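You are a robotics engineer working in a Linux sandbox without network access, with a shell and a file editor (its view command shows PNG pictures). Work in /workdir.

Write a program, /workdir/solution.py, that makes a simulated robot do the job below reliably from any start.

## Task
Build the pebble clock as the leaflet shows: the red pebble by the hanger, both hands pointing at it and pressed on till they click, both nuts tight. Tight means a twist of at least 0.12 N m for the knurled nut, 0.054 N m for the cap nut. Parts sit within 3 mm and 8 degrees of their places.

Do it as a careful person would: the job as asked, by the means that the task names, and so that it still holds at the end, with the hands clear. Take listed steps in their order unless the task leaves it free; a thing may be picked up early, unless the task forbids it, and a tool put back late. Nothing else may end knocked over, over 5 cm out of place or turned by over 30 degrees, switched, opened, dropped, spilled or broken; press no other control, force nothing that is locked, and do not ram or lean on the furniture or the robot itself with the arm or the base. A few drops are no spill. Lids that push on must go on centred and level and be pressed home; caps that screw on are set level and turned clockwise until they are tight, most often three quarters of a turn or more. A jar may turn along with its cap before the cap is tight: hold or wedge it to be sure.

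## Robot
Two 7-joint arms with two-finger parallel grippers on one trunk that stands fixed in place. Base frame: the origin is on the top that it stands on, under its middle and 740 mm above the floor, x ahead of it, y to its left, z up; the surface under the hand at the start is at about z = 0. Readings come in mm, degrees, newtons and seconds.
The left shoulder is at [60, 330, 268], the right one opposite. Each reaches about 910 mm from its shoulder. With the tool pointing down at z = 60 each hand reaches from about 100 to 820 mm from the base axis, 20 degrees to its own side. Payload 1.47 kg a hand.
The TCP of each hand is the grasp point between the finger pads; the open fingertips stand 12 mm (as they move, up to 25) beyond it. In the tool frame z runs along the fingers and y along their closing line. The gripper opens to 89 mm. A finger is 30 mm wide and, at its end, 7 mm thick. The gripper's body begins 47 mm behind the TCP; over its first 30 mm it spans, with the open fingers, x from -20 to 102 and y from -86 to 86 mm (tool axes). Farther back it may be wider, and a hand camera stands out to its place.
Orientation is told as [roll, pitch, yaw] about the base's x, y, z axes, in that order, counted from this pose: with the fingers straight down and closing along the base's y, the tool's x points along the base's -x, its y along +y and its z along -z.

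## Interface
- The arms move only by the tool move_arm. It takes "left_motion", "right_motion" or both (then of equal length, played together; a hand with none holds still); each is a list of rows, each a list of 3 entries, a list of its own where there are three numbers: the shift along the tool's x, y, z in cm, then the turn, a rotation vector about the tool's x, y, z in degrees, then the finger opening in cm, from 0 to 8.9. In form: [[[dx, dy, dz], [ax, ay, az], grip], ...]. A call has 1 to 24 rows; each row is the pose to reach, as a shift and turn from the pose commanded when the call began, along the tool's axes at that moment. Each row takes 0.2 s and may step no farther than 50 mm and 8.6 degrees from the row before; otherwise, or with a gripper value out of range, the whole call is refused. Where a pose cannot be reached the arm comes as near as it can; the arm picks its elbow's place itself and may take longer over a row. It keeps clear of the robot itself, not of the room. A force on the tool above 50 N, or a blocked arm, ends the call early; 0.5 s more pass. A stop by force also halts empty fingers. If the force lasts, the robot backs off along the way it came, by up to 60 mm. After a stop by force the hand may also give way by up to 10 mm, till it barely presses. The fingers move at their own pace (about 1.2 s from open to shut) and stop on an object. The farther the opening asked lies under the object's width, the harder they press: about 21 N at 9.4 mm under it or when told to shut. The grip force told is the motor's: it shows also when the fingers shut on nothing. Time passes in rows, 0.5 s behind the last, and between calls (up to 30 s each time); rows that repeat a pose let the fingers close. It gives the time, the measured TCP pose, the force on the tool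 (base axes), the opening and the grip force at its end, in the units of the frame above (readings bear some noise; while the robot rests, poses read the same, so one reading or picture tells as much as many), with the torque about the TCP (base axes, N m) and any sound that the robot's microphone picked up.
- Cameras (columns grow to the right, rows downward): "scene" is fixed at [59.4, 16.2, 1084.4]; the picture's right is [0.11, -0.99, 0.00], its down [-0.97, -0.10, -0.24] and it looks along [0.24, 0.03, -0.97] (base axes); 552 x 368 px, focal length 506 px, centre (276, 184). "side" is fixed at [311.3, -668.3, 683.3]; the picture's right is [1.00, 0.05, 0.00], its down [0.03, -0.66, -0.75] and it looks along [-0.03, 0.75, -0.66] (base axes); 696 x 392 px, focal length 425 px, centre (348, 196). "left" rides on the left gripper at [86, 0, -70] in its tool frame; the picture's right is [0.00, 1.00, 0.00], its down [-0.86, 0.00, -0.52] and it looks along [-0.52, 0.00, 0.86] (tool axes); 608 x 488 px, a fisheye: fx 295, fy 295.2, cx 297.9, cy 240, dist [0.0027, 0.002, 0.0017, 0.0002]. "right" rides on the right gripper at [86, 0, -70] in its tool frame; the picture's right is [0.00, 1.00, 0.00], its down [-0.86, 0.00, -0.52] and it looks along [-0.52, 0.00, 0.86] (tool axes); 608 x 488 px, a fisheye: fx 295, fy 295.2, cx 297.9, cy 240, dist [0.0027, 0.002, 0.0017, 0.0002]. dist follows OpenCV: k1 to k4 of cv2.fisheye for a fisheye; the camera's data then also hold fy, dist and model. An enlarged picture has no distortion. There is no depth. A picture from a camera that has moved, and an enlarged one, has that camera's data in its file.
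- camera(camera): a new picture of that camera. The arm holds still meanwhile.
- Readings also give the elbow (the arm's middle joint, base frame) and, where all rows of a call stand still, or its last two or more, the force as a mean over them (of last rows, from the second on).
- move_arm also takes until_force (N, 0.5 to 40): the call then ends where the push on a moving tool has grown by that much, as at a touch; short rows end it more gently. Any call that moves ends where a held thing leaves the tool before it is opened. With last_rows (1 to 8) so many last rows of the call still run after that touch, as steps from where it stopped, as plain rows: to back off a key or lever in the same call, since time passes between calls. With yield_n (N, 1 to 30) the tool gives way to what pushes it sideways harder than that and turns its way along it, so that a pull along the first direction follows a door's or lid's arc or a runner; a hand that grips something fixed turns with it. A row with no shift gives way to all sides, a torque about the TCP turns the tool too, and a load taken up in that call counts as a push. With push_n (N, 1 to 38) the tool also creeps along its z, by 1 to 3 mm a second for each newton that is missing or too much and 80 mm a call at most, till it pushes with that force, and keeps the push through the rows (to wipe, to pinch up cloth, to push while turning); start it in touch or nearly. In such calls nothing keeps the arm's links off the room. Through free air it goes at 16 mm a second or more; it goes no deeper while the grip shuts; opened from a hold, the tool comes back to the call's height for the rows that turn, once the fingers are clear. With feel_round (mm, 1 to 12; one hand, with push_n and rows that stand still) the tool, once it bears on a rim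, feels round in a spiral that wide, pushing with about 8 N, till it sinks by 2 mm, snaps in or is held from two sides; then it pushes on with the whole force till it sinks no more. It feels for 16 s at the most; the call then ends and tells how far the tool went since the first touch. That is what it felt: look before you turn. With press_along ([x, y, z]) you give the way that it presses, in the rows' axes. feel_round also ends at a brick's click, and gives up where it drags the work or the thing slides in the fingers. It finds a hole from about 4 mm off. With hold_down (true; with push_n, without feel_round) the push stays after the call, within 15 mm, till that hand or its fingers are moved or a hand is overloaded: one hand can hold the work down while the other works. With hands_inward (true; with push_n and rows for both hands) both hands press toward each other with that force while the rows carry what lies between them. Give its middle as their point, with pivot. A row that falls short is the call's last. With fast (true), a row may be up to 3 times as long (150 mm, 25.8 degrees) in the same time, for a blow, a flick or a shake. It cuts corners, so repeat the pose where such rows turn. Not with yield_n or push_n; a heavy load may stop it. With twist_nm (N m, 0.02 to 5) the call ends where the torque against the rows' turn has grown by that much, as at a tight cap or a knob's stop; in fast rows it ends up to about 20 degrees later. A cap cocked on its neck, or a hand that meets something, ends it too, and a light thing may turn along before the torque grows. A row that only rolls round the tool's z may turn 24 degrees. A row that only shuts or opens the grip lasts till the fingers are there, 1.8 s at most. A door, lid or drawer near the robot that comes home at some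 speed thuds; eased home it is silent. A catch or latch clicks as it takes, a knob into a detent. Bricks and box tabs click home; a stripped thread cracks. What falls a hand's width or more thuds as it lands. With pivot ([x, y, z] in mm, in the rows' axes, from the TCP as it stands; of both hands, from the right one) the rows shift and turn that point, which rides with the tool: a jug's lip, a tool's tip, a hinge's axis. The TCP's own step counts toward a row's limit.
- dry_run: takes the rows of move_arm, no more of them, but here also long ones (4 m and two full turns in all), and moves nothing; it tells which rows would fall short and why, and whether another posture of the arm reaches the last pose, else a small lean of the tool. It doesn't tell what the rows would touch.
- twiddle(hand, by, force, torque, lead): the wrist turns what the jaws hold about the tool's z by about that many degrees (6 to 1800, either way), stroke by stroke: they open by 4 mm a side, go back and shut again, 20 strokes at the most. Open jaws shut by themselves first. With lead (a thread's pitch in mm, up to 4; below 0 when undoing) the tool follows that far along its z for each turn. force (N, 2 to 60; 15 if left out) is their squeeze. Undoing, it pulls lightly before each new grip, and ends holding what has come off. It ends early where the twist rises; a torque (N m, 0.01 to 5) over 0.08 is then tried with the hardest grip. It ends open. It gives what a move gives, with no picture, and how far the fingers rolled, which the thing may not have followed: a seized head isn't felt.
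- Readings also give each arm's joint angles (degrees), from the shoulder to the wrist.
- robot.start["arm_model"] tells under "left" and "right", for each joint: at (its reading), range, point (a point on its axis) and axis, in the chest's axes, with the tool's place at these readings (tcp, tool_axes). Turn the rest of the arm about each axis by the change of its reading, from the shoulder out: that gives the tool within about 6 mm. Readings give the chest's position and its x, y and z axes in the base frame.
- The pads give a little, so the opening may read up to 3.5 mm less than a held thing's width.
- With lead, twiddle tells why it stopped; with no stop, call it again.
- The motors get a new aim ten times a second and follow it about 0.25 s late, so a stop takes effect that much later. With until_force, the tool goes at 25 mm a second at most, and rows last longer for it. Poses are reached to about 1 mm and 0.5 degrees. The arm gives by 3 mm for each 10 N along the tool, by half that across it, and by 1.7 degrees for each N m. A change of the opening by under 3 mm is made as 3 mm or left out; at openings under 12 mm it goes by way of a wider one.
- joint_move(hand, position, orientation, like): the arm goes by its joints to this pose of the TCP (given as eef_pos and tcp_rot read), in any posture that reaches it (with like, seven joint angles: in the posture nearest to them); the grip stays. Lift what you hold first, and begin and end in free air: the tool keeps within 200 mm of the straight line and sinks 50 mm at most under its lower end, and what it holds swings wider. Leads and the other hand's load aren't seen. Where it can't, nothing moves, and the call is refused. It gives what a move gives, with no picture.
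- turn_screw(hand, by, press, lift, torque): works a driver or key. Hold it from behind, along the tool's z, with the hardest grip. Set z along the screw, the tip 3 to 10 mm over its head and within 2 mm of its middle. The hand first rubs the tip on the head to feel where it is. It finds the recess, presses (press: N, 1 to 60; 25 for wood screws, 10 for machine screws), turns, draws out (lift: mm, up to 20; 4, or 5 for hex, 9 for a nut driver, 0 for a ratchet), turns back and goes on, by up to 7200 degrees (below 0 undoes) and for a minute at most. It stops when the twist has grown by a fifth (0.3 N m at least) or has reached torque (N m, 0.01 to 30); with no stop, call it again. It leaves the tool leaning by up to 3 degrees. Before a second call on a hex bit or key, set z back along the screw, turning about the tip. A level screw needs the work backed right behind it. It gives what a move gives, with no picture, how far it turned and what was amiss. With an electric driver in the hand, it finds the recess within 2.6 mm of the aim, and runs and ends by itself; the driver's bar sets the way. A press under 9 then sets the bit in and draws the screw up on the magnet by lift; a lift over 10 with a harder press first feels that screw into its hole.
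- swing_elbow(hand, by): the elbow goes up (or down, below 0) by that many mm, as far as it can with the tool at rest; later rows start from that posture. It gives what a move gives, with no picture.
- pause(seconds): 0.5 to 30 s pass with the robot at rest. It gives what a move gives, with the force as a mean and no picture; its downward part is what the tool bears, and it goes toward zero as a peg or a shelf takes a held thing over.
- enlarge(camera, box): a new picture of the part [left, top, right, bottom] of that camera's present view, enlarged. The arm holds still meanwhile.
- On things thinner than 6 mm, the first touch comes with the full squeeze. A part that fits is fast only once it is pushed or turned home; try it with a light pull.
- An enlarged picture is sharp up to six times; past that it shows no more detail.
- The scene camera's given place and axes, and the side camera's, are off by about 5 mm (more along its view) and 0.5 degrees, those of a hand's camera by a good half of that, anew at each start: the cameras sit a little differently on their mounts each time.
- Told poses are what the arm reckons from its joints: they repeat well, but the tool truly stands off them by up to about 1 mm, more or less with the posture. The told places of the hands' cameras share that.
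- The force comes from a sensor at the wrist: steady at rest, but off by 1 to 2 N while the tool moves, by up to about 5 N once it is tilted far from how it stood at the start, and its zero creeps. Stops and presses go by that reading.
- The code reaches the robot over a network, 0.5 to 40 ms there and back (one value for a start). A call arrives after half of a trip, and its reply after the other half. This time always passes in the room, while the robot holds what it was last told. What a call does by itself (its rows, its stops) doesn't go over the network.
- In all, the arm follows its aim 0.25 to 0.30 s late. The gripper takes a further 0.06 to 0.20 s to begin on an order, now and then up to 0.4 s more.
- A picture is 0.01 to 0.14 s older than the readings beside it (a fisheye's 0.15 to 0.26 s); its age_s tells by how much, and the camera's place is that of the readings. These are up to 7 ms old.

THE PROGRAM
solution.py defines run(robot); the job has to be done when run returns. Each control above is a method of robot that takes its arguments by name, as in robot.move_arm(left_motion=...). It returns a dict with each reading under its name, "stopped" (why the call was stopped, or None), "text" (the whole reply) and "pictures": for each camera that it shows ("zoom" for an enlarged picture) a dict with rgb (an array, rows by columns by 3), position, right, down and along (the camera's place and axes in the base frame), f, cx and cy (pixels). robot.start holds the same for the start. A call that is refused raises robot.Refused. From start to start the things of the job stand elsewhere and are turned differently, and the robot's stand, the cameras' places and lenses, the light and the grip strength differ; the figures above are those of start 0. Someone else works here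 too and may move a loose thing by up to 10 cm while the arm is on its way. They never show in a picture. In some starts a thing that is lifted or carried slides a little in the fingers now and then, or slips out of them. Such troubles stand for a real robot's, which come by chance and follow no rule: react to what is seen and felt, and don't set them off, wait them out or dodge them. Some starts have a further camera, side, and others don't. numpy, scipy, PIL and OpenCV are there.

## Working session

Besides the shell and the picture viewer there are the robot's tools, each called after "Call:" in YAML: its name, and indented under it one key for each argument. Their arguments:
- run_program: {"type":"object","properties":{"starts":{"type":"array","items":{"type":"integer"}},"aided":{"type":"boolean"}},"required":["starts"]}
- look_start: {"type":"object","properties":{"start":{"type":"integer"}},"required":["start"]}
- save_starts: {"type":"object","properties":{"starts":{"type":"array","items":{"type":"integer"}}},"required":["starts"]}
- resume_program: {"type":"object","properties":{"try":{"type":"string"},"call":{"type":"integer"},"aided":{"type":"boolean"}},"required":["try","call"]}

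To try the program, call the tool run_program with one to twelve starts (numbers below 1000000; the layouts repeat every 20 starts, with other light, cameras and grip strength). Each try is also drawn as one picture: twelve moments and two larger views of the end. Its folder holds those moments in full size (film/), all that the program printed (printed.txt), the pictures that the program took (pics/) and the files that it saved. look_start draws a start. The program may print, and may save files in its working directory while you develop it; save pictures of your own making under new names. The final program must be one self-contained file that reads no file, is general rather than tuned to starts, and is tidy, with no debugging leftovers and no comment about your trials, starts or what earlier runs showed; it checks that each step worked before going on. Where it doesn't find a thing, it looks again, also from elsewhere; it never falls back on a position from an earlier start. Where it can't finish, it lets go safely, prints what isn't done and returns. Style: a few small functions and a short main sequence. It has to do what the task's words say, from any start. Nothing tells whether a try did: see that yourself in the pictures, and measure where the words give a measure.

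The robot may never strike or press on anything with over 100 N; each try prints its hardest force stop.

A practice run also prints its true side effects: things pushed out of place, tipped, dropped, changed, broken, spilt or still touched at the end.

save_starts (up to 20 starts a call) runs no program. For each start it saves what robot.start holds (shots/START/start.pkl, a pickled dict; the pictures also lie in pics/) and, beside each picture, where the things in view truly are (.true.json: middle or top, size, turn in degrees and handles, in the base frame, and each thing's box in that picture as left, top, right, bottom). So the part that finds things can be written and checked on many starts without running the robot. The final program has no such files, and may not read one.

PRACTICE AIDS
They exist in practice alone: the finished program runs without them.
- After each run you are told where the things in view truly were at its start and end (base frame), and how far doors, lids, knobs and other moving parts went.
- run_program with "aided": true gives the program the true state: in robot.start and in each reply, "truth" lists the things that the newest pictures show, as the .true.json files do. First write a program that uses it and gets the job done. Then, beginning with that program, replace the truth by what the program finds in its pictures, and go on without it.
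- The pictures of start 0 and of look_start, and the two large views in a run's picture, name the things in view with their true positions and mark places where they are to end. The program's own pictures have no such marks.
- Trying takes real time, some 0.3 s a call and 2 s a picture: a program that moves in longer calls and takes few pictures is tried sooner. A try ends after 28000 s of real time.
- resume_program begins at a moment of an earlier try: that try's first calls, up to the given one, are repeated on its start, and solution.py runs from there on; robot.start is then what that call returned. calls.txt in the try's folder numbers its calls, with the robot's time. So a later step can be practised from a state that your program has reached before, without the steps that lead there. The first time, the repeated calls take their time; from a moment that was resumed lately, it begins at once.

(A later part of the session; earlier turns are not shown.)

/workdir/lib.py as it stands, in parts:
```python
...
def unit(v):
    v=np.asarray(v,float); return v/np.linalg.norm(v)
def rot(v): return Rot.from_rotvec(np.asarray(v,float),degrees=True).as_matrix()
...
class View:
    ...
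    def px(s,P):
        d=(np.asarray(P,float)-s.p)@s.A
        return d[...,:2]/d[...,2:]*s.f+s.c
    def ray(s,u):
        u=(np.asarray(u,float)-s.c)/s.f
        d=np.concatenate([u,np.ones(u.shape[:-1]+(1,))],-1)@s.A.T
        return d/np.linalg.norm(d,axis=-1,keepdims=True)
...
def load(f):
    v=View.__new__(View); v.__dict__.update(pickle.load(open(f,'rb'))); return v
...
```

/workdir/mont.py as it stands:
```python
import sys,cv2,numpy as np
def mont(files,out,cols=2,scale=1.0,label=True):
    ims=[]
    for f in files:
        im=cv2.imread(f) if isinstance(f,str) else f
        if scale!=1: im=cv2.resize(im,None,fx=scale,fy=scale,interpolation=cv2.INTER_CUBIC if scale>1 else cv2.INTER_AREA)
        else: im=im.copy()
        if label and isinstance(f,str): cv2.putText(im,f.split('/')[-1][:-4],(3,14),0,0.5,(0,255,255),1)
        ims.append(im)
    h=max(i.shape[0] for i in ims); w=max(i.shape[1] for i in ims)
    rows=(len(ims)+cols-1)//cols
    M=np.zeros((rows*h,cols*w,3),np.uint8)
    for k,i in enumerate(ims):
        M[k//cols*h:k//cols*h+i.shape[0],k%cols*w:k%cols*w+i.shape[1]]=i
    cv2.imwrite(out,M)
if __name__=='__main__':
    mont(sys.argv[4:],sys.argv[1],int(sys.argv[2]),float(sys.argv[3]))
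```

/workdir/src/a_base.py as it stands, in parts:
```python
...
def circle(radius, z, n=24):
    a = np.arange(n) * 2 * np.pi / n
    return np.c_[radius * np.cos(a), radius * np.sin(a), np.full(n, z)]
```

View /workdir/v/a.png

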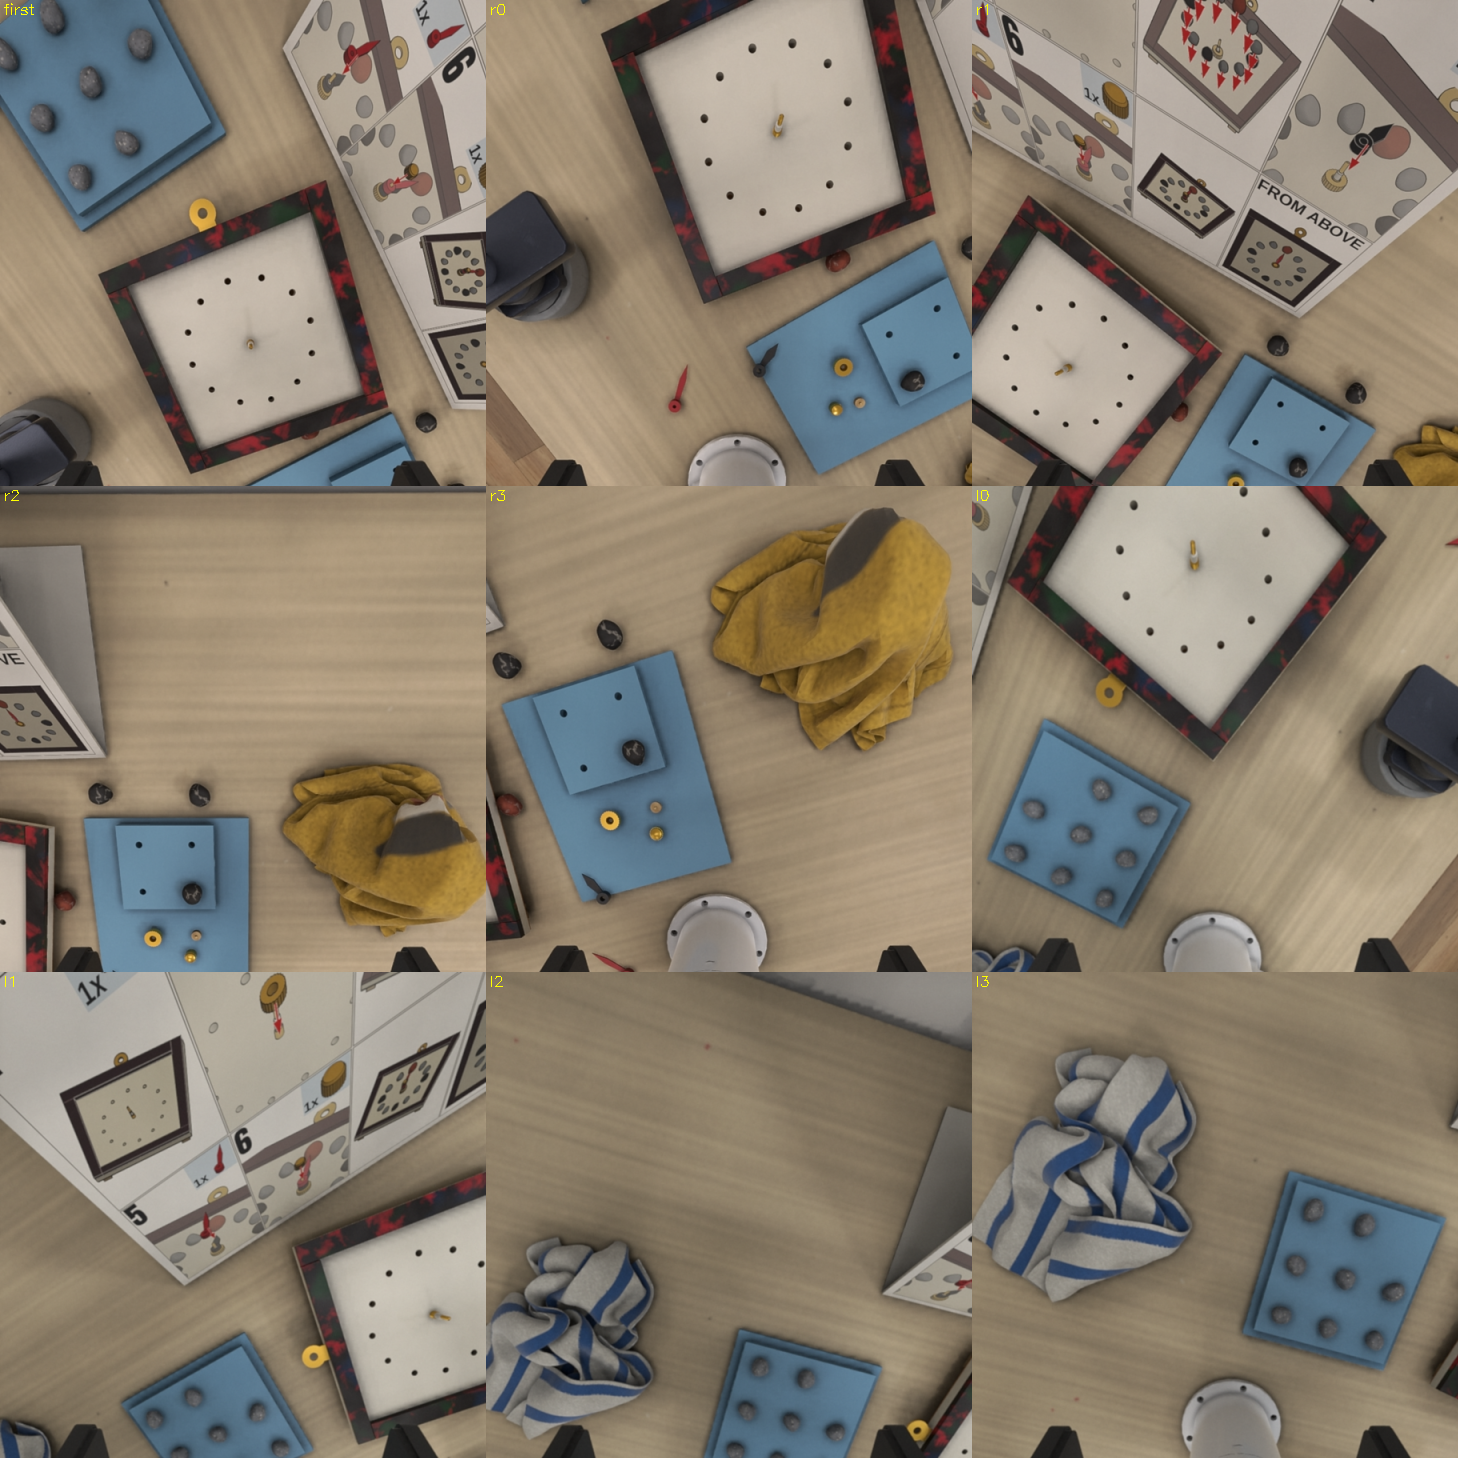

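Call:
run_program:
  starts: [0,1,2,3,4,5,6,8,10,11,13,15]
  aided: true

```text
start 0: the program ran to its end; ended at 76 s after 59 calls; force stops 0; side effects: none; picture: runs/019_start0/film.png
truly, at the start (base frame, mm): clock dial middle [315.0, 71.0, 33.0], turned -95.0 degrees; pegged pebble middle [360.0, -212.0, 24.0], turned -168.0 degrees; pegged pebble middle [264.0, 366.0, 23.0], turned 85.0 degrees; pegged pebble middle [264.0, 310.0, 23.0], turned -155.0 degrees; pegged pebble middle [300.0, -285.0, 17.0], turned 76.0 degrees; pegged pebble middle [264.0, 254.0, 23.0], turned 43.0 degrees; pegged pebble middle [320.0, 366.0, 23.0], turned -129.0 degrees; pegged pebble middle [402.0, -136.0, 14.0], turned -154.0 degrees; pegged pebble middle [320.0, 310.0, 23.0], turned -136.0 degrees; pegged pebble middle [320.0, 254.0, 23.0], turned 129.0 degrees; pegged pebble middle [399.0, -284.0, 24.0], turned -113.0 degrees; pegged pebble middle [376.0, 366.0, 23.0], turned 177.0 degrees; pegged pebble middle [376.0, 310.0, 23.0], turned -177.0 degrees; knurled nut middle [300.0, -203.0, 18.0], turned 74.0 degrees; hour hand middle [229.0, -96.0, 5.0], turned -125.0 degrees; minute hand middle [214.0, -297.0, 15.0], turned -55.0 degrees
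truly, at the end (base frame, mm): clock dial middle [315.0, 71.0, 33.0], turned -95.0 degrees; pegged pebble middle [360.0, -212.0, 24.0], turned -168.0 degrees; pegged pebble middle [264.0, 366.0, 23.0], turned 85.0 degrees; pegged pebble middle [264.0, 310.0, 23.0], turned -155.0 degrees; pegged pebble middle [300.0, -285.0, 17.0], turned 76.0 degrees; pegged pebble middle [264.0, 254.0, 23.0], turned 43.0 degrees; pegged pebble middle [320.0, 366.0, 23.0], turned -129.0 degrees; pegged pebble middle [402.0, -136.0, 14.0], turned -154.0 degrees; pegged pebble middle [320.0, 310.0, 23.0], turned -136.0 degrees; pegged pebble middle [320.0, 254.0, 23.0], turned 129.0 degrees; pegged pebble middle [399.0, -284.0, 24.0], turned -113.0 degrees; pegged pebble middle [376.0, 366.0, 23.0], turned 177.0 degrees; pegged pebble middle [376.0, 310.0, 23.0], turned -177.0 degrees; knurled nut middle [300.0, -203.0, 18.0], turned 74.0 degrees; hour hand middle [229.0, -96.0, 5.0], turned -125.0 degrees; minute hand middle [214.0, -297.0, 15.0], turned -55.0 degrees

start 1: the program ran to its end; ended at 73 s after 59 calls; force stops 0; side effects: none; picture: runs/019_start1/film.png
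truly, at the start (base frame, mm): clock dial middle [228.0, 94.0, 33.0], turned 70.0 degrees; pegged pebble middle [311.0, -72.0, 14.0], turned -39.0 degrees; pegged pebble middle [214.0, 416.0, 23.0], turned 85.0 degrees; pegged pebble middle [214.0, 360.0, 23.0], turned -155.0 degrees; pegged pebble middle [299.0, -210.0, 24.0], turned 14.0 degrees; pegged pebble middle [214.0, 304.0, 23.0], turned 43.0 degrees; pegged pebble middle [270.0, 416.0, 23.0], turned -129.0 degrees; pegged pebble middle [393.0, -159.0, 14.0], turned 136.0 degrees; pegged pebble middle [270.0, 360.0, 23.0], turned -136.0 degrees; pegged pebble middle [270.0, 304.0, 23.0], turned 129.0 degrees; pegged pebble middle [405.0, -235.0, 14.0], turned 7.0 degrees; pegged pebble middle [326.0, 416.0, 23.0], turned 177.0 degrees; pegged pebble middle [326.0, 360.0, 23.0], turned -177.0 degrees; knurled nut middle [240.0, -158.0, 18.0], turned 90.0 degrees; hour hand middle [228.0, -106.0, 13.0], turned -26.0 degrees; minute hand middle [228.0, -322.0, 5.0], turned 127.0 degrees
truly, at the end (base frame, mm): clock dial middle [228.0, 94.0, 33.0], turned 70.0 degrees; pegged pebble middle [311.0, -72.0, 14.0], turned -39.0 degrees; pegged pebble middle [214.0, 416.0, 23.0], turned 85.0 degrees; pegged pebble middle [214.0, 360.0, 23.0], turned -155.0 degrees; pegged pebble middle [299.0, -210.0, 24.0], turned 14.0 degrees; pegged pebble middle [214.0, 304.0, 23.0], turned 43.0 degrees; pegged pebble middle [270.0, 416.0, 23.0], turned -129.0 degrees; pegged pebble middle [393.0, -159.0, 14.0], turned 136.0 degrees; pegged pebble middle [270.0, 360.0, 23.0], turned -136.0 degrees; pegged pebble middle [270.0, 304.0, 23.0], turned 129.0 degrees; pegged pebble middle [405.0, -235.0, 14.0], turned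 7.0 degrees; pegged pebble middle [326.0, 416.0, 23.0], turned 177.0 degrees; pegged pebble middle [326.0, 360.0, 23.0], turned -177.0 degrees; knurled nut middle [240.0, -158.0, 18.0], turned 90.0 degrees; hour hand middle [228.0, -106.0, 13.0], turned -26.0 degrees; minute hand middle [228.0, -322.0, 5.0], turned 127.0 degrees

start 2: the program ran to its end; ended at 75 s after 59 calls; force stops 0; side effects: none; picture: runs/019_start2/film.png
truly, at the start (base frame, mm): clock dial middle [237.0, 38.0, 33.0], turned -82.0 degrees; pegged pebble middle [300.0, -200.0, 24.0], turned -152.0 degrees; pegged pebble middle [217.0, 367.0, 23.0], turned 85.0 degrees; pegged pebble middle [216.0, 311.0, 23.0], turned -156.0 degrees; pegged pebble middle [300.0, -260.0, 24.0], turned 14.0 degrees; pegged pebble middle [216.0, 255.0, 23.0], turned 42.0 degrees; pegged pebble middle [273.0, 366.0, 23.0], turned -130.0 degrees; pegged pebble middle [321.0, -154.0, 22.0], turned -167.0 degrees; pegged pebble middle [272.0, 310.0, 23.0], turned -137.0 degrees; pegged pebble middle [272.0, 254.0, 23.0], turned 128.0 degrees; pegged pebble middle [430.0, -248.0, 14.0], turned -26.0 degrees; pegged pebble middle [329.0, 366.0, 23.0], turned 176.0 degrees; pegged pebble middle [328.0, 310.0, 23.0], turned -178.0 degrees; knurled nut middle [240.0, -208.0, 18.0], turned 90.0 degrees; hour hand middle [185.0, -123.0, 6.0], turned -2.0 degrees; minute hand middle [184.0, -389.0, 5.0], turned 136.0 degrees
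truly, at the end (base frame, mm): clock dial middle [237.0, 38.0, 33.0], turned -82.0 degrees; pegged pebble middle [300.0, -200.0, 24.0], turned -152.0 degrees; pegged pebble middle [217.0, 367.0, 23.0], turned 85.0 degrees; pegged pebble middle [216.0, 311.0, 23.0], turned -156.0 degrees; pegged pebble middle [300.0, -260.0, 24.0], turned 14.0 degrees; pegged pebble middle [216.0, 255.0, 23.0], turned 42.0 degrees; pegged pebble middle [273.0, 366.0, 23.0], turned -130.0 degrees; pegged pebble middle [321.0, -154.0, 22.0], turned -167.0 degrees; pegged pebble middle [272.0, 310.0, 23.0], turned -137.0 degrees; pegged pebble middle [272.0, 254.0, 23.0], turned 128.0 degrees; pegged pebble middle [430.0, -248.0, 14.0], turned -26.0 degrees; pegged pebble middle [329.0, 366.0, 23.0], turned 176.0 degrees; pegged pebble middle [328.0, 310.0, 23.0], turned -178.0 degrees; knurled nut middle [240.0, -208.0, 18.0], turned 90.0 degrees; hour hand middle [185.0, -123.0, 6.0], turned -2.0 degrees; minute hand middle [184.0, -389.0, 5.0], turned 136.0 degrees

start 3: the program ran to its end; ended at 76 s after 59 calls; force stops 0; side effects: none; picture: runs/019_start3/film.png
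truly, at the start (base frame, mm): clock dial middle [341.0, 68.0, 33.0], turned -95.0 degrees; pegged pebble middle [341.0, -223.0, 24.0], turned -157.0 degrees; pegged pebble middle [264.0, 366.0, 23.0], turned 85.0 degrees; pegged pebble middle [264.0, 310.0, 23.0], turned -155.0 degrees; pegged pebble middle [336.0, -282.0, 24.0], turned 9.0 degrees; pegged pebble middle [264.0, 254.0, 23.0], turned 43.0 degrees; pegged pebble middle [320.0, 366.0, 23.0], turned -129.0 degrees; pegged pebble middle [417.0, -111.0, 14.0], turned 42.0 degrees; pegged pebble middle [320.0, 310.0, 23.0], turned -136.0 degrees; pegged pebble middle [320.0, 254.0, 23.0], turned 129.0 degrees; pegged pebble middle [480.0, -230.0, 14.0], turned 42.0 degrees; pegged pebble middle [376.0, 366.0, 23.0], turned 177.0 degrees; pegged pebble middle [376.0, 310.0, 23.0], turned -177.0 degrees; knurled nut middle [281.0, -226.0, 18.0], turned 86.0 degrees; hour hand middle [227.0, -155.0, 13.0], turned -60.0 degrees; minute hand middle [244.0, -332.0, 13.0], turned -96.0 degrees
truly, at the end (base frame, mm): clock dial middle [341.0, 68.0, 33.0], turned -95.0 degrees; pegged pebble middle [341.0, -223.0, 24.0], turned -157.0 degrees; pegged pebble middle [264.0, 366.0, 23.0], turned 85.0 degrees; pegged pebble middle [264.0, 310.0, 23.0], turned -155.0 degrees; pegged pebble middle [336.0, -282.0, 24.0], turned 9.0 degrees; pegged pebble middle [264.0, 254.0, 23.0], turned 43.0 degrees; pegged pebble middle [320.0, 366.0, 23.0], turned -129.0 degrees; pegged pebble middle [417.0, -111.0, 14.0], turned 42.0 degrees; pegged pebble middle [320.0, 310.0, 23.0], turned -136.0 degrees; pegged pebble middle [320.0, 254.0, 23.0], turned 129.0 degrees; pegged pebble middle [480.0, -230.0, 14.0], turned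 42.0 degrees; pegged pebble middle [376.0, 366.0, 23.0], turned 177.0 degrees; pegged pebble middle [376.0, 310.0, 23.0], turned -177.0 degrees; knurled nut middle [281.0, -226.0, 18.0], turned 86.0 degrees; hour hand middle [227.0, -155.0, 13.0], turned -60.0 degrees; minute hand middle [244.0, -332.0, 13.0], turned -96.0 degrees

start 4: the program ran to its end; ended at 77 s after 59 calls; force stops 0; side effects: none; picture: runs/019_start4/film.png
truly, at the start (base frame, mm): clock dial middle [306.0, 75.0, 33.0], turned -90.0 degrees; pegged pebble middle [350.0, -200.0, 24.0], turned -152.0 degrees; pegged pebble middle [265.0, 365.0, 23.0], turned 84.0 degrees; pegged pebble middle [263.0, 309.0, 23.0], turned -157.0 degrees; pegged pebble middle [350.0, -260.0, 24.0], turned 14.0 degrees; pegged pebble middle [262.0, 253.0, 23.0], turned 41.0 degrees; pegged pebble middle [320.0, 363.0, 23.0], turned -131.0 degrees; pegged pebble middle [425.0, -61.0, 10.0], turned -48.0 degrees; pegged pebble middle [319.0, 307.0, 23.0], turned -138.0 degrees; pegged pebble middle [318.0, 251.0, 23.0], turned 127.0 degrees; pegged pebble middle [476.0, -228.0, 14.0], turned -66.0 degrees; pegged pebble middle [377.0, 362.0, 23.0], turned 175.0 degrees; pegged pebble middle [375.0, 306.0, 23.0], turned -179.0 degrees; knurled nut middle [290.0, -208.0, 18.0], turned 90.0 degrees; hour hand middle [300.0, -94.0, 5.0], turned 85.0 degrees; minute hand middle [205.0, -355.0, 5.0], turned 95.0 degrees
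truly, at the end (base frame, mm): clock dial middle [306.0, 75.0, 33.0], turned -90.0 degrees; pegged pebble middle [350.0, -200.0, 24.0], turned -152.0 degrees; pegged pebble middle [265.0, 365.0, 23.0], turned 84.0 degrees; pegged pebble middle [263.0, 309.0, 23.0], turned -157.0 degrees; pegged pebble middle [350.0, -260.0, 24.0], turned 14.0 degrees; pegged pebble middle [262.0, 253.0, 23.0], turned 41.0 degrees; pegged pebble middle [320.0, 363.0, 23.0], turned -131.0 degrees; pegged pebble middle [425.0, -61.0, 10.0], turned -48.0 degrees; pegged pebble middle [319.0, 307.0, 23.0], turned -138.0 degrees; pegged pebble middle [318.0, 251.0, 23.0], turned 127.0 degrees; pegged pebble middle [476.0, -228.0, 14.0], turned -66.0 degrees; pegged pebble middle [377.0, 362.0, 23.0], turned 175.0 degrees; pegged pebble middle [375.0, 306.0, 23.0], turned -179.0 degrees; knurled nut middle [290.0, -208.0, 18.0], turned 90.0 degrees; hour hand middle [300.0, -94.0, 5.0], turned 85.0 degrees; minute hand middle [205.0, -355.0, 5.0], turned 95.0 degrees

start 5: the program ran to its end; ended at 75 s after 59 calls; force stops 0; side effects: none; picture: runs/019_start5/film.png
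truly, at the start (base frame, mm): clock dial middle [326.0, 55.0, 33.0], turned -85.0 degrees; pegged pebble middle [349.0, -200.0, 24.0], turned -152.0 degrees; pegged pebble middle [264.0, 366.0, 23.0], turned 85.0 degrees; pegged pebble middle [264.0, 310.0, 23.0], turned -155.0 degrees; pegged pebble middle [349.0, -260.0, 24.0], turned 14.0 degrees; pegged pebble middle [264.0, 254.0, 23.0], turned 43.0 degrees; pegged pebble middle [320.0, 366.0, 23.0], turned -129.0 degrees; pegged pebble middle [444.0, -192.0, 14.0], turned -139.0 degrees; pegged pebble middle [320.0, 310.0, 23.0], turned -136.0 degrees; pegged pebble middle [320.0, 254.0, 23.0], turned 129.0 degrees; pegged pebble middle [496.0, -234.0, 14.0], turned -3.0 degrees; pegged pebble middle [376.0, 366.0, 23.0], turned 177.0 degrees; pegged pebble middle [376.0, 310.0, 23.0], turned -177.0 degrees; knurled nut middle [290.0, -208.0, 18.0], turned 90.0 degrees; hour hand middle [215.0, -104.0, 5.0], turned -80.0 degrees; minute hand middle [230.0, -367.0, 5.0], turned 173.0 degrees
truly, at the end (base frame, mm): clock dial middle [326.0, 55.0, 33.0], turned -85.0 degrees; pegged pebble middle [349.0, -200.0, 24.0], turned -152.0 degrees; pegged pebble middle [264.0, 366.0, 23.0], turned 85.0 degrees; pegged pebble middle [264.0, 310.0, 23.0], turned -155.0 degrees; pegged pebble middle [349.0, -260.0, 24.0], turned 14.0 degrees; pegged pebble middle [264.0, 254.0, 23.0], turned 43.0 degrees; pegged pebble middle [320.0, 366.0, 23.0], turned -129.0 degrees; pegged pebble middle [444.0, -192.0, 14.0], turned -139.0 degrees; pegged pebble middle [320.0, 310.0, 23.0], turned -136.0 degrees; pegged pebble middle [320.0, 254.0, 23.0], turned 129.0 degrees; pegged pebble middle [496.0, -234.0, 14.0],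 turned -3.0 degrees; pegged pebble middle [376.0, 366.0, 23.0], turned 177.0 degrees; pegged pebble middle [376.0, 310.0, 23.0], turned -177.0 degrees; knurled nut middle [290.0, -208.0, 18.0], turned 90.0 degrees; hour hand middle [215.0, -104.0, 5.0], turned -80.0 degrees; minute hand middle [230.0, -367.0, 5.0], turned 173.0 degrees

start 6: the program ran to its end; ended at 76 s after 59 calls; force stops 0; side effects: none; picture: runs/019_start6/film.png
truly, at the start (base frame, mm): clock dial middle [332.0, 36.0, 33.0], turned -100.0 degrees; pegged pebble middle [342.0, -208.0, 24.0], turned -141.0 degrees; pegged pebble middle [264.0, 366.0, 23.0], turned 85.0 degrees; pegged pebble middle [264.0, 310.0, 23.0], turned -155.0 degrees; pegged pebble middle [354.0, -266.0, 24.0], turned 26.0 degrees; pegged pebble middle [264.0, 254.0, 23.0], turned 43.0 degrees; pegged pebble middle [320.0, 366.0, 23.0], turned -129.0 degrees; pegged pebble middle [404.0, -138.0, 22.0], turned -125.0 degrees; pegged pebble middle [320.0, 310.0, 23.0], turned -136.0 degrees; pegged pebble middle [320.0, 254.0, 23.0], turned 129.0 degrees; pegged pebble middle [409.0, -255.0, 24.0], turned -86.0 degrees; pegged pebble middle [376.0, 366.0, 23.0], turned 177.0 degrees; pegged pebble middle [376.0, 310.0, 23.0], turned -177.0 degrees; knurled nut middle [285.0, -228.0, 18.0], turned 102.0 degrees; hour hand middle [103.0, -77.0, 5.0], turned 23.0 degrees; minute hand middle [202.0, -336.0, 9.0], turned 70.0 degrees
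truly, at the end (base frame, mm): clock dial middle [332.0, 36.0, 33.0], turned -100.0 degrees; pegged pebble middle [342.0, -208.0, 24.0], turned -141.0 degrees; pegged pebble middle [264.0, 366.0, 23.0], turned 85.0 degrees; pegged pebble middle [264.0, 310.0, 23.0], turned -155.0 degrees; pegged pebble middle [354.0, -266.0, 24.0], turned 26.0 degrees; pegged pebble middle [264.0, 254.0, 23.0], turned 43.0 degrees; pegged pebble middle [320.0, 366.0, 23.0], turned -129.0 degrees; pegged pebble middle [404.0, -138.0, 22.0], turned -125.0 degrees; pegged pebble middle [320.0, 310.0, 23.0], turned -136.0 degrees; pegged pebble middle [320.0, 254.0, 23.0], turned 129.0 degrees; pegged pebble middle [409.0, -255.0, 24.0], turned -86.0 degrees; pegged pebble middle [376.0, 366.0, 23.0], turned 177.0 degrees; pegged pebble middle [376.0, 310.0, 23.0], turned -177.0 degrees; knurled nut middle [285.0, -228.0, 18.0], turned 102.0 degrees; hour hand middle [103.0, -77.0, 5.0], turned 23.0 degrees; minute hand middle [202.0, -336.0, 9.0], turned 70.0 degrees

start 8: the program ran to its end; ended at 78 s after 59 calls; force stops 0; side effects: none; picture: runs/019_start8/film.png
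truly, at the start (base frame, mm): clock dial middle [336.0, 56.0, 33.0], turned -91.0 degrees; pegged pebble middle [334.0, -202.0, 24.0], turned -157.0 degrees; pegged pebble middle [264.0, 366.0, 23.0], turned 85.0 degrees; pegged pebble middle [264.0, 310.0, 23.0], turned -155.0 degrees; pegged pebble middle [329.0, -262.0, 24.0], turned 9.0 degrees; pegged pebble middle [264.0, 254.0, 23.0], turned 43.0 degrees; pegged pebble middle [320.0, 366.0, 23.0], turned -129.0 degrees; pegged pebble middle [474.0, -202.0, 14.0], turned 71.0 degrees; pegged pebble middle [320.0, 310.0, 23.0], turned -136.0 degrees; pegged pebble middle [320.0, 254.0, 23.0], turned 129.0 degrees; pegged pebble middle [504.0, -254.0, 14.0], turned -173.0 degrees; pegged pebble middle [376.0, 366.0, 23.0], turned 177.0 degrees; pegged pebble middle [376.0, 310.0, 23.0], turned -177.0 degrees; knurled nut middle [274.0, -205.0, 18.0], turned 85.0 degrees; hour hand middle [254.0, -121.0, 9.0], turned 42.0 degrees; minute hand middle [191.0, -333.0, 9.0], turned 135.0 degrees
truly, at the end (base frame, mm): clock dial middle [336.0, 56.0, 33.0], turned -91.0 degrees; pegged pebble middle [334.0, -202.0, 24.0], turned -157.0 degrees; pegged pebble middle [264.0, 366.0, 23.0], turned 85.0 degrees; pegged pebble middle [264.0, 310.0, 23.0], turned -155.0 degrees; pegged pebble middle [329.0, -262.0, 24.0], turned 9.0 degrees; pegged pebble middle [264.0, 254.0, 23.0], turned 43.0 degrees; pegged pebble middle [320.0, 366.0, 23.0], turned -129.0 degrees; pegged pebble middle [474.0, -202.0, 14.0], turned 71.0 degrees; pegged pebble middle [320.0, 310.0, 23.0], turned -136.0 degrees; pegged pebble middle [320.0, 254.0, 23.0], turned 129.0 degrees; pegged pebble middle [504.0, -254.0, 14.0], turned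 -173.0 degrees; pegged pebble middle [376.0, 366.0, 23.0], turned 177.0 degrees; pegged pebble middle [376.0, 310.0, 23.0], turned -177.0 degrees; knurled nut middle [274.0, -205.0, 18.0], turned 85.0 degrees; hour hand middle [254.0, -121.0, 9.0], turned 42.0 degrees; minute hand middle [191.0, -333.0, 9.0], turned 135.0 degrees

start 10: the program ran to its end; ended at 77 s after 59 calls; force stops 0; side effects: none; picture: runs/019_start10/film.png
truly, at the start (base frame, mm): clock dial middle [296.0, 48.0, 33.0], turned -92.0 degrees; pegged pebble middle [358.0, -221.0, 24.0], turned -157.0 degrees; pegged pebble middle [264.0, 366.0, 23.0], turned 85.0 degrees; pegged pebble middle [264.0, 310.0, 23.0], turned -155.0 degrees; pegged pebble middle [353.0, -281.0, 24.0], turned 9.0 degrees; pegged pebble middle [264.0, 254.0, 23.0], turned 43.0 degrees; pegged pebble middle [320.0, 366.0, 23.0], turned -129.0 degrees; pegged pebble middle [401.0, -106.0, 14.0], turned 96.0 degrees; pegged pebble middle [320.0, 310.0, 23.0], turned -136.0 degrees; pegged pebble middle [320.0, 254.0, 23.0], turned 129.0 degrees; pegged pebble middle [456.0, -306.0, 14.0], turned 55.0 degrees; pegged pebble middle [376.0, 366.0, 23.0], turned 177.0 degrees; pegged pebble middle [376.0, 310.0, 23.0], turned -177.0 degrees; knurled nut middle [298.0, -224.0, 18.0], turned 86.0 degrees; hour hand middle [203.0, -142.0, 6.0], turned 95.0 degrees; minute hand middle [226.0, -308.0, 13.0], turned -81.0 degrees
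truly, at the end (base frame, mm): clock dial middle [296.0, 48.0, 33.0], turned -92.0 degrees; pegged pebble middle [358.0, -221.0, 24.0], turned -157.0 degrees; pegged pebble middle [264.0, 366.0, 23.0], turned 85.0 degrees; pegged pebble middle [264.0, 310.0, 23.0], turned -155.0 degrees; pegged pebble middle [353.0, -281.0, 24.0], turned 9.0 degrees; pegged pebble middle [264.0, 254.0, 23.0], turned 43.0 degrees; pegged pebble middle [320.0, 366.0, 23.0], turned -129.0 degrees; pegged pebble middle [401.0, -106.0, 14.0], turned 96.0 degrees; pegged pebble middle [320.0, 310.0, 23.0], turned -136.0 degrees; pegged pebble middle [320.0, 254.0, 23.0], turned 129.0 degrees; pegged pebble middle [456.0, -306.0, 14.0], turned 55.0 degrees; pegged pebble middle [376.0, 366.0, 23.0], turned 177.0 degrees; pegged pebble middle [376.0, 310.0, 23.0], turned -177.0 degrees; knurled nut middle [298.0, -224.0, 18.0], turned 86.0 degrees; hour hand middle [203.0, -142.0, 6.0], turned 95.0 degrees; minute hand middle [226.0, -308.0, 13.0], turned -81.0 degrees

start 11: the program ran to its end; ended at 76 s after 59 calls; force stops 0; side effects: none; picture: runs/019_start11/film.png
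truly, at the start (base frame, mm): clock dial middle [270.0, 40.0, 33.0], turned 82.0 degrees; pegged pebble middle [349.0, -200.0, 24.0], turned -152.0 degrees; pegged pebble middle [264.0, 366.0, 23.0], turned 85.0 degrees; pegged pebble middle [264.0, 310.0, 23.0], turned -155.0 degrees; pegged pebble middle [308.0, -249.0, 22.0], turned -17.0 degrees; pegged pebble middle [264.0, 254.0, 23.0], turned 43.0 degrees; pegged pebble middle [320.0, 366.0, 23.0], turned -129.0 degrees; pegged pebble middle [461.0, -214.0, 14.0], turned -148.0 degrees; pegged pebble middle [320.0, 310.0, 23.0], turned -136.0 degrees; pegged pebble middle [320.0, 254.0, 23.0], turned 129.0 degrees; pegged pebble middle [478.0, -269.0, 14.0], turned 93.0 degrees; pegged pebble middle [376.0, 366.0, 23.0], turned 177.0 degrees; pegged pebble middle [376.0, 310.0, 23.0], turned -177.0 degrees; knurled nut middle [290.0, -208.0, 18.0], turned 90.0 degrees; hour hand middle [239.0, -130.0, 10.0], turned 108.0 degrees; minute hand middle [180.0, -375.0, 5.0], turned 39.0 degrees
truly, at the end (base frame, mm): clock dial middle [270.0, 40.0, 33.0], turned 82.0 degrees; pegged pebble middle [349.0, -200.0, 24.0], turned -152.0 degrees; pegged pebble middle [264.0, 366.0, 23.0], turned 85.0 degrees; pegged pebble middle [264.0, 310.0, 23.0], turned -155.0 degrees; pegged pebble middle [308.0, -249.0, 22.0], turned -17.0 degrees; pegged pebble middle [264.0, 254.0, 23.0], turned 43.0 degrees; pegged pebble middle [320.0, 366.0, 23.0], turned -129.0 degrees; pegged pebble middle [461.0, -214.0, 14.0], turned -148.0 degrees; pegged pebble middle [320.0, 310.0, 23.0], turned -136.0 degrees; pegged pebble middle [320.0, 254.0, 23.0], turned 129.0 degrees; pegged pebble middle [478.0, -269.0, 14.0],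 turned 93.0 degrees; pegged pebble middle [376.0, 366.0, 23.0], turned 177.0 degrees; pegged pebble middle [376.0, 310.0, 23.0], turned -177.0 degrees; knurled nut middle [290.0, -208.0, 18.0], turned 90.0 degrees; hour hand middle [239.0, -130.0, 10.0], turned 108.0 degrees; minute hand middle [180.0, -375.0, 5.0], turned 39.0 degrees

start 13: the program ran to its end; ended at 74 s after 59 calls; force stops 0; side effects: none; picture: runs/019_start13/film.png
truly, at the start (base frame, mm): clock dial middle [294.0, 50.0, 33.0], turned -87.0 degrees; pegged pebble middle [372.0, -209.0, 24.0], turned -147.0 degrees; pegged pebble middle [264.0, 366.0, 23.0], turned 85.0 degrees; pegged pebble middle [264.0, 310.0, 23.0], turned -155.0 degrees; pegged pebble middle [377.0, -269.0, 24.0], turned 19.0 degrees; pegged pebble middle [264.0, 254.0, 23.0], turned 43.0 degrees; pegged pebble middle [320.0, 366.0, 23.0], turned -129.0 degrees; pegged pebble middle [423.0, -110.0, 14.0], turned 2.0 degrees; pegged pebble middle [320.0, 310.0, 23.0], turned -136.0 degrees; pegged pebble middle [320.0, 254.0, 23.0], turned 129.0 degrees; pegged pebble middle [434.0, -263.0, 24.0], turned -92.0 degrees; pegged pebble middle [376.0, 366.0, 23.0], turned 177.0 degrees; pegged pebble middle [376.0, 310.0, 23.0], turned -177.0 degrees; knurled nut middle [313.0, -223.0, 18.0], turned 95.0 degrees; hour hand middle [108.0, -129.0, 5.0], turned 154.0 degrees; minute hand middle [175.0, -240.0, 5.0], turned 34.0 degrees
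truly, at the end (base frame, mm): clock dial middle [294.0, 50.0, 33.0], turned -87.0 degrees; pegged pebble middle [372.0, -209.0, 24.0], turned -147.0 degrees; pegged pebble middle [264.0, 366.0, 23.0], turned 85.0 degrees; pegged pebble middle [264.0, 310.0, 23.0], turned -155.0 degrees; pegged pebble middle [377.0, -269.0, 24.0], turned 19.0 degrees; pegged pebble middle [264.0, 254.0, 23.0], turned 43.0 degrees; pegged pebble middle [320.0, 366.0, 23.0], turned -129.0 degrees; pegged pebble middle [423.0, -110.0, 14.0], turned 2.0 degrees; pegged pebble middle [320.0, 310.0, 23.0], turned -136.0 degrees; pegged pebble middle [320.0, 254.0, 23.0], turned 129.0 degrees; pegged pebble middle [434.0, -263.0, 24.0], turned -92.0 degrees; pegged pebble middle [376.0, 366.0, 23.0], turned 177.0 degrees; pegged pebble middle [376.0, 310.0, 23.0], turned -177.0 degrees; knurled nut middle [313.0, -223.0, 18.0], turned 95.0 degrees; hour hand middle [108.0, -129.0, 5.0], turned 154.0 degrees; minute hand middle [175.0, -240.0, 5.0], turned 34.0 degrees

start 15: the program ran to its end; ended at 77 s after 59 calls; force stops 0; side effects: none; picture: runs/019_start15/film.png
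truly, at the start (base frame, mm): clock dial middle [317.0, 50.0, 33.0], turned -88.0 degrees; pegged pebble middle [260.0, -123.0, 14.0], turned 41.0 degrees; pegged pebble middle [264.0, 366.0, 23.0], turned 85.0 degrees; pegged pebble middle [264.0, 310.0, 23.0], turned -155.0 degrees; pegged pebble middle [344.0, -274.0, 24.0], turned 16.0 degrees; pegged pebble middle [264.0, 254.0, 23.0], turned 43.0 degrees; pegged pebble middle [320.0, 366.0, 23.0], turned -129.0 degrees; pegged pebble middle [438.0, -162.0, 14.0], turned -158.0 degrees; pegged pebble middle [320.0, 310.0, 23.0], turned -136.0 degrees; pegged pebble middle [320.0, 254.0, 23.0], turned 129.0 degrees; pegged pebble middle [483.0, -250.0, 14.0], turned -47.0 degrees; pegged pebble middle [376.0, 366.0, 23.0], turned 177.0 degrees; pegged pebble middle [376.0, 310.0, 23.0], turned -177.0 degrees; knurled nut middle [283.0, -224.0, 18.0], turned 92.0 degrees; hour hand middle [158.0, -108.0, 5.0], turned 116.0 degrees; minute hand middle [203.0, -361.0, 10.0], turned -10.0 degrees
truly, at the end (base frame, mm): clock dial middle [317.0, 50.0, 33.0], turned -88.0 degrees; pegged pebble middle [260.0, -123.0, 14.0], turned 41.0 degrees; pegged pebble middle [264.0, 366.0, 23.0], turned 85.0 degrees; pegged pebble middle [264.0, 310.0, 23.0], turned -155.0 degrees; pegged pebble middle [344.0, -274.0, 24.0], turned 16.0 degrees; pegged pebble middle [264.0, 254.0, 23.0], turned 43.0 degrees; pegged pebble middle [320.0, 366.0, 23.0], turned -129.0 degrees; pegged pebble middle [438.0, -162.0, 14.0], turned -158.0 degrees; pegged pebble middle [320.0, 310.0, 23.0], turned -136.0 degrees; pegged pebble middle [320.0, 254.0, 23.0], turned 129.0 degrees; pegged pebble middle [483.0, -250.0, 14.0], turned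 -47.0 degrees; pegged pebble middle [376.0, 366.0, 23.0], turned 177.0 degrees; pegged pebble middle [376.0, 310.0, 23.0], turned -177.0 degrees; knurled nut middle [283.0, -224.0, 18.0], turned 92.0 degrees; hour hand middle [158.0, -108.0, 5.0], turned 116.0 degrees; minute hand middle [203.0, -361.0, 10.0], turned -10.0 degrees
```

```bash
cd /workdir && cat > shape.py <<'E'
exec(open('lib.py').read())
import glob
from scipy.spatial import ConvexHull
from mont import mont
def fib(n):
    k=np.arange(n)+.5; z=1-2*k/n; a=k*np.pi*(3-5**.5); r=np.sqrt(1-z*z)
    return np.c_[r*np.cos(a),r*np.sin(a),z]
out={}
for name,yaw,top in (('red',-152,63),('black',16,62),('grey',44,60)):
    V=[load(f) for f in sorted(glob.glob(f'runs/012_start9/{name}*.pkl'))]
    C=np.array([315.7,1.8,(44+top)/2-.5]); NN=[];DD=[];ims=[];ID=[]
    for k,v in enumerate(V):
        u=v.px(C); s=v.f/np.linalg.norm(v.p-C)
        m=np.zeros(v.rgb.shape[:2],np.uint8)
        cv2.circle(m,tuple(u.astype(int)),int(15*s),2,-1); cv2.circle(m,tuple(u.astype(int)),int(10*s),3,-1); cv2.circle(m,tuple(u.astype(int)),int(7*s),1,-1)
        cv2.grabCut(v.rgb,m,None,np.zeros((1,65)),np.zeros((1,65)),3,cv2.GC_INIT_WITH_MASK)
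        m=(m&1); c=max(cv2.findContours(m,cv2.RETR_EXTERNAL,cv2.CHAIN_APPROX_NONE)[0],key=cv2.contourArea)[:,0].astype(float)
        from scipy.ndimage import gaussian_filter1d, map_coordinates
        c=gaussian_filter1d(c,4,axis=0,mode='wrap'); t=unit(np.roll(c,-6,0)-np.roll(c,6,0)) if 0 else (np.roll(c,-6,0)-np.roll(c,6,0))
        t/=np.linalg.norm(t,axis=1,keepdims=True); n=np.c_[-t[:,1],t[:,0]]; n*=np.sign(((c-u)*n).sum(1).mean())
        c,t,n=c[::5],t[::5],n[::5]
        g=cv2.GaussianBlur(v.rgb.astype(np.float32).mean(2),(0,0),.8); o=np.arange(-5,5.01,.25)
        P=c[:,None]+n[:,None]*o[None,:,None]; prof=map_coordinates(g,[P[...,1],P[...,0]],order=1)
        gr=prof[:,4:]-prof[:,:-4]; j=gr.argmax(1); ok=(gr.max(1)>5)&(prof[:,-1]>110)
        c=(c+n*o[2:-2][j][:,None])[ok]; t=t[ok]
        N=np.cross(v.ray(c),v.ray(c+t)); N/=np.linalg.norm(N,axis=1,keepdims=True); N*=np.sign(N@(v.p-C))[:,None]
        NN.append(N); DD.append(N@(v.p-C)); ID.append(np.full(len(N),k))
        im=v.rgb[:,:,::-1].copy(); [cv2.circle(im,tuple(p.astype(int)),2,(0,255,0),-1) for p in c]; ims.append(im)
    N=np.vstack(NN); D=np.concatenate(DD); ID=np.concatenate(ID)
    pickle.dump((N,D,ID,C,[v for v in V]),open(f'shape_{name}.pkl','wb'))
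    mont(ims,f'v/s_{name}.png',8,.3)
E
python3 shape.py && python3 mont.py v/a.png 1 1 v/s_red.png v/s_grey.png
```

```text
/workdir/shape.py:20: RuntimeWarning: invalid value encountered in divide
  t/=np.linalg.norm(t,axis=1,keepdims=True); n=np.c_[-t[:,1],t[:,0]]; n*=np.sign(((c-u)*n).sum(1).mean())
```

View /workdir/v/a.png

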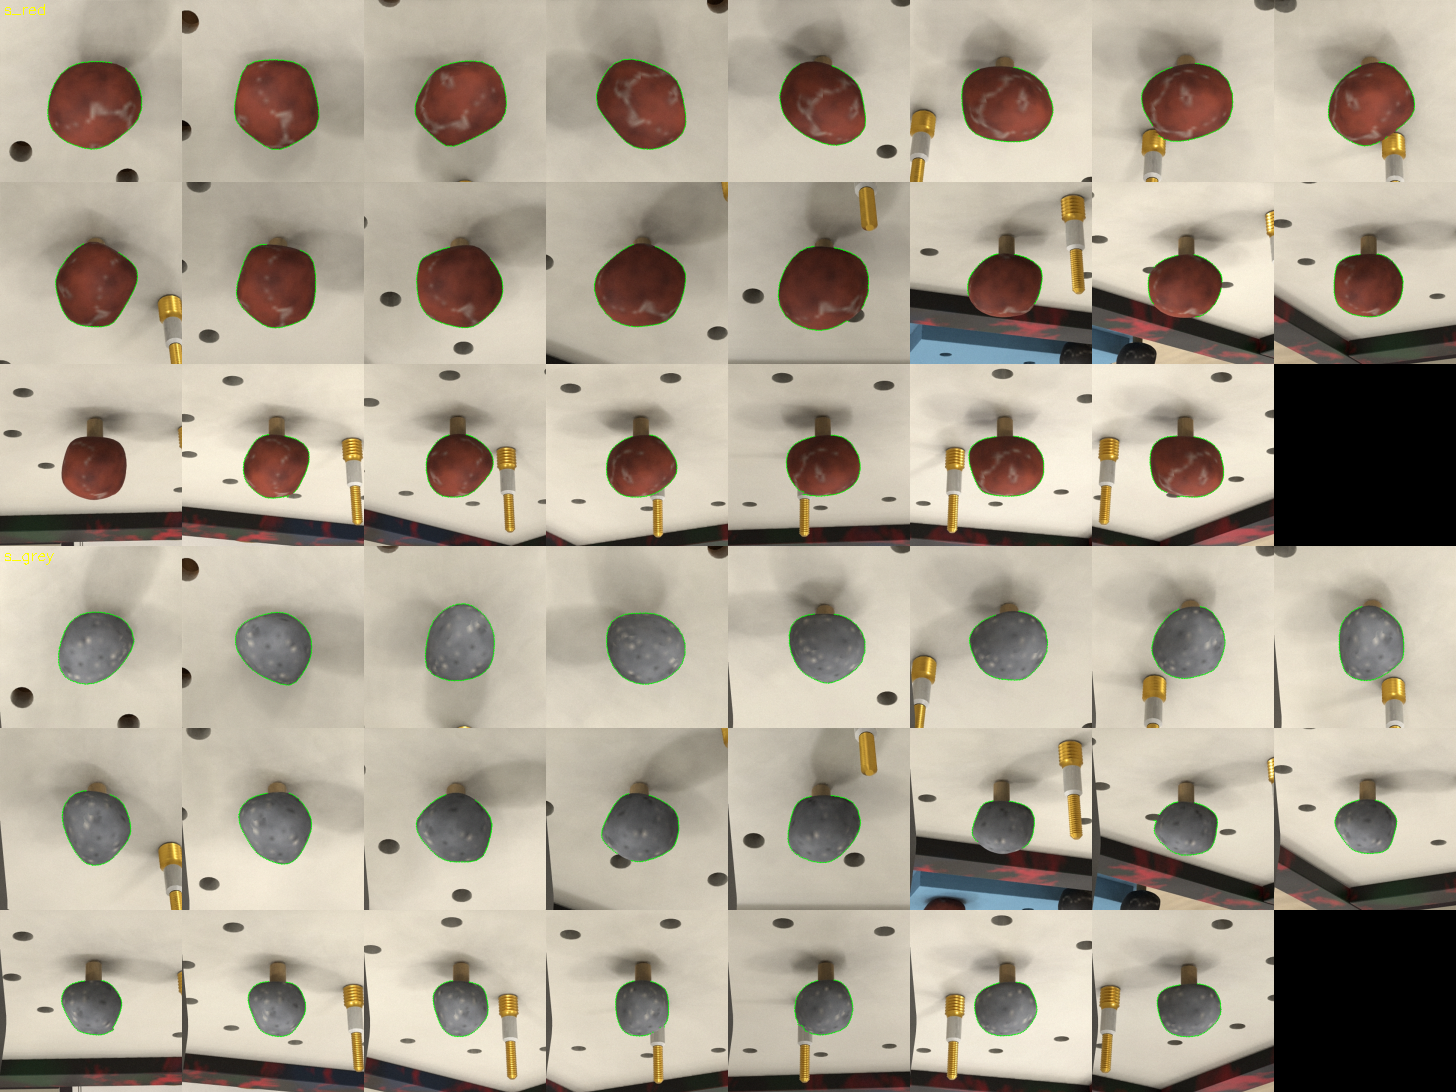

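```bash
cd /workdir && cat > shape2.py <<'E'
exec(open('lib.py').read())
from scipy.special import sph_harm_y
from scipy.ndimage import map_coordinates
def fib(n):
    k=np.arange(n)+.5; z=1-2*k/n; a=k*np.pi*(3-5**.5); r=np.sqrt(1-z*z)
    return np.c_[r*np.cos(a),r*np.sin(a),z]
def SH(N,L=10):
    th=np.arccos(np.clip(N[:,2],-1,1)); ph=np.arctan2(N[:,1],N[:,0]); B=[];l_=[]
    for l in range(L+1):
        for m in range(l+1):
            y=sph_harm_y(l,m,th,ph); B.append(y.real); l_.append(l)
            if m: B.append(y.imag); l_.append(l)
    return np.array(B).T,np.array(l_)
out={}
for name,yaw,top in (('red',-152,63),('black',16,62),('grey',44,60)):
    N,D,ID,C,V=pickle.load(open(f'shape_{name}.pkl','rb'))
    ok=np.isfinite(D); N,D,ID=N[ok],D[ok],ID[ok]
    B,l=SH(N); O=np.zeros((len(N),69))
    for k in range(23): O[ID==k,3*k:3*k+3]=N[ID==k]
    A=np.c_[B,O]; reg=np.r_[(l/10)**3*1.0,np.full(69,2.)]; w=np.ones(len(N))
    for it in range(12):
        x=np.linalg.solve((A*w[:,None]).T@A+np.diag(reg**2),(A*w[:,None]).T@D); r=A@x-D; w=1/(1+(r/.12)**2)
    off=x[len(l):].reshape(-1,3); print(name,'res',np.median(abs(r)).round(3),'off',off.std(0).round(2))
    # peg
    rows=[];rhs=[];wid=[]
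    for k in range(13,23):
        v=V[k]; g=cv2.GaussianBlur(v.rgb.astype(np.float32)[...,2],(0,0),.8)
        side=unit(np.cross(UP,v.p-C)); s=np.arange(-6,6,.05)
        for z in (35.5,36.5,37.5):
            P=np.array([C[0],C[1],z])+off[k]+s[:,None]*side; u=v.px(P); pr=map_coordinates(g,[u[:,1],u[:,0]],order=1); gr=np.gradient(pr)
            a,b=s[gr.argmin()],s[gr.argmax()]
            if 4<b-a<7: rows.append(side[:2]); rhs.append((a+b)/2); wid.append(b-a)
    pg=np.linalg.lstsq(np.array(rows),np.array(rhs),rcond=None)[0]; print('peg',pg.round(2),np.median(wid),np.std(np.array(rows)@pg-rhs).round(2))
    F=fib(3000); h=SH(F)[0]@x[:len(l)]
    print('top',C[2]+(SH(np.array([UP]))[0]@x[:len(l)]),'bottom',C[2]-(SH(np.array([-UP]))[0]@x[:len(l)]))
    ztop=C[2]+float((SH(np.array([UP]))[0]@x[:len(l)])[0])
    face=33.1
    O0=np.array([C[0]+pg[0],C[1]+pg[1],face+19.])   # 19 over the peg's tip
    R=rot([0,0,yaw])
    h2=h-F@(O0-C); F2=F@R
    F2=np.r_[F2,[[0,0,-1]]]; h2=np.r_[h2,9.2]
    U=fib(160); c=U@F2.T; rad=np.where(c>.2,h2/np.maximum(c,.2),99).min(1)
    N2=N@R; D2=D-(N*off[ID]).sum(1)-N@(O0-C); good=abs(r)<.25
    r0=rad+.1
    for it in range(30):
        S=N2[good]@(U*rad[:,None]).T; j=S.argmax(1); e=D2[good]-S.max(1); cs=(N2[good]*U[j]).sum(1)
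        rad+=.5*(np.bincount(j,e*cs,160)+3*(r0-rad))/(np.bincount(j,cs*cs,160)+3)
    P=U*np.round(rad,1)[:,None]; e=(N2@P.T).max(1)-D2
    print('table res',np.median(abs(e)).round(3),np.median(e).round(3),P.min(0).round(1),P.max(0).round(1))
    out[name]=np.round(rad*10).astype(int)
pickle.dump(out,open('radii.pkl','wb'))
E
python3 shape2.py
```

```text
red res 0.03 off [0.13 0.09 0.08]
peg [-1.    1.09] 5.949999999999979 0.05
top [61.95915435] bottom [42.33380063]
table res 0.051 0.003 [-12.7 -12.   -9.3] [14.  11.8  9.9]
black res 0.028 off [0.11 0.13 0.09]
peg [-0.09  0.46] 5.949999999999978 0.03
top [61.08426624] bottom [42.26846533]
table res 0.052 0.011 [-13.7 -11.5  -9.3] [12.4 11.9  9.1]
grey res 0.027 off [0.16 0.11 0.08]
peg [-2.    0.89] 5.999999999999979 0.05
top [59.23382012] bottom [42.20522996]
table res 0.049 0.009 [-11.5 -10.2  -9.3] [11.4  9.5  7.3]
```

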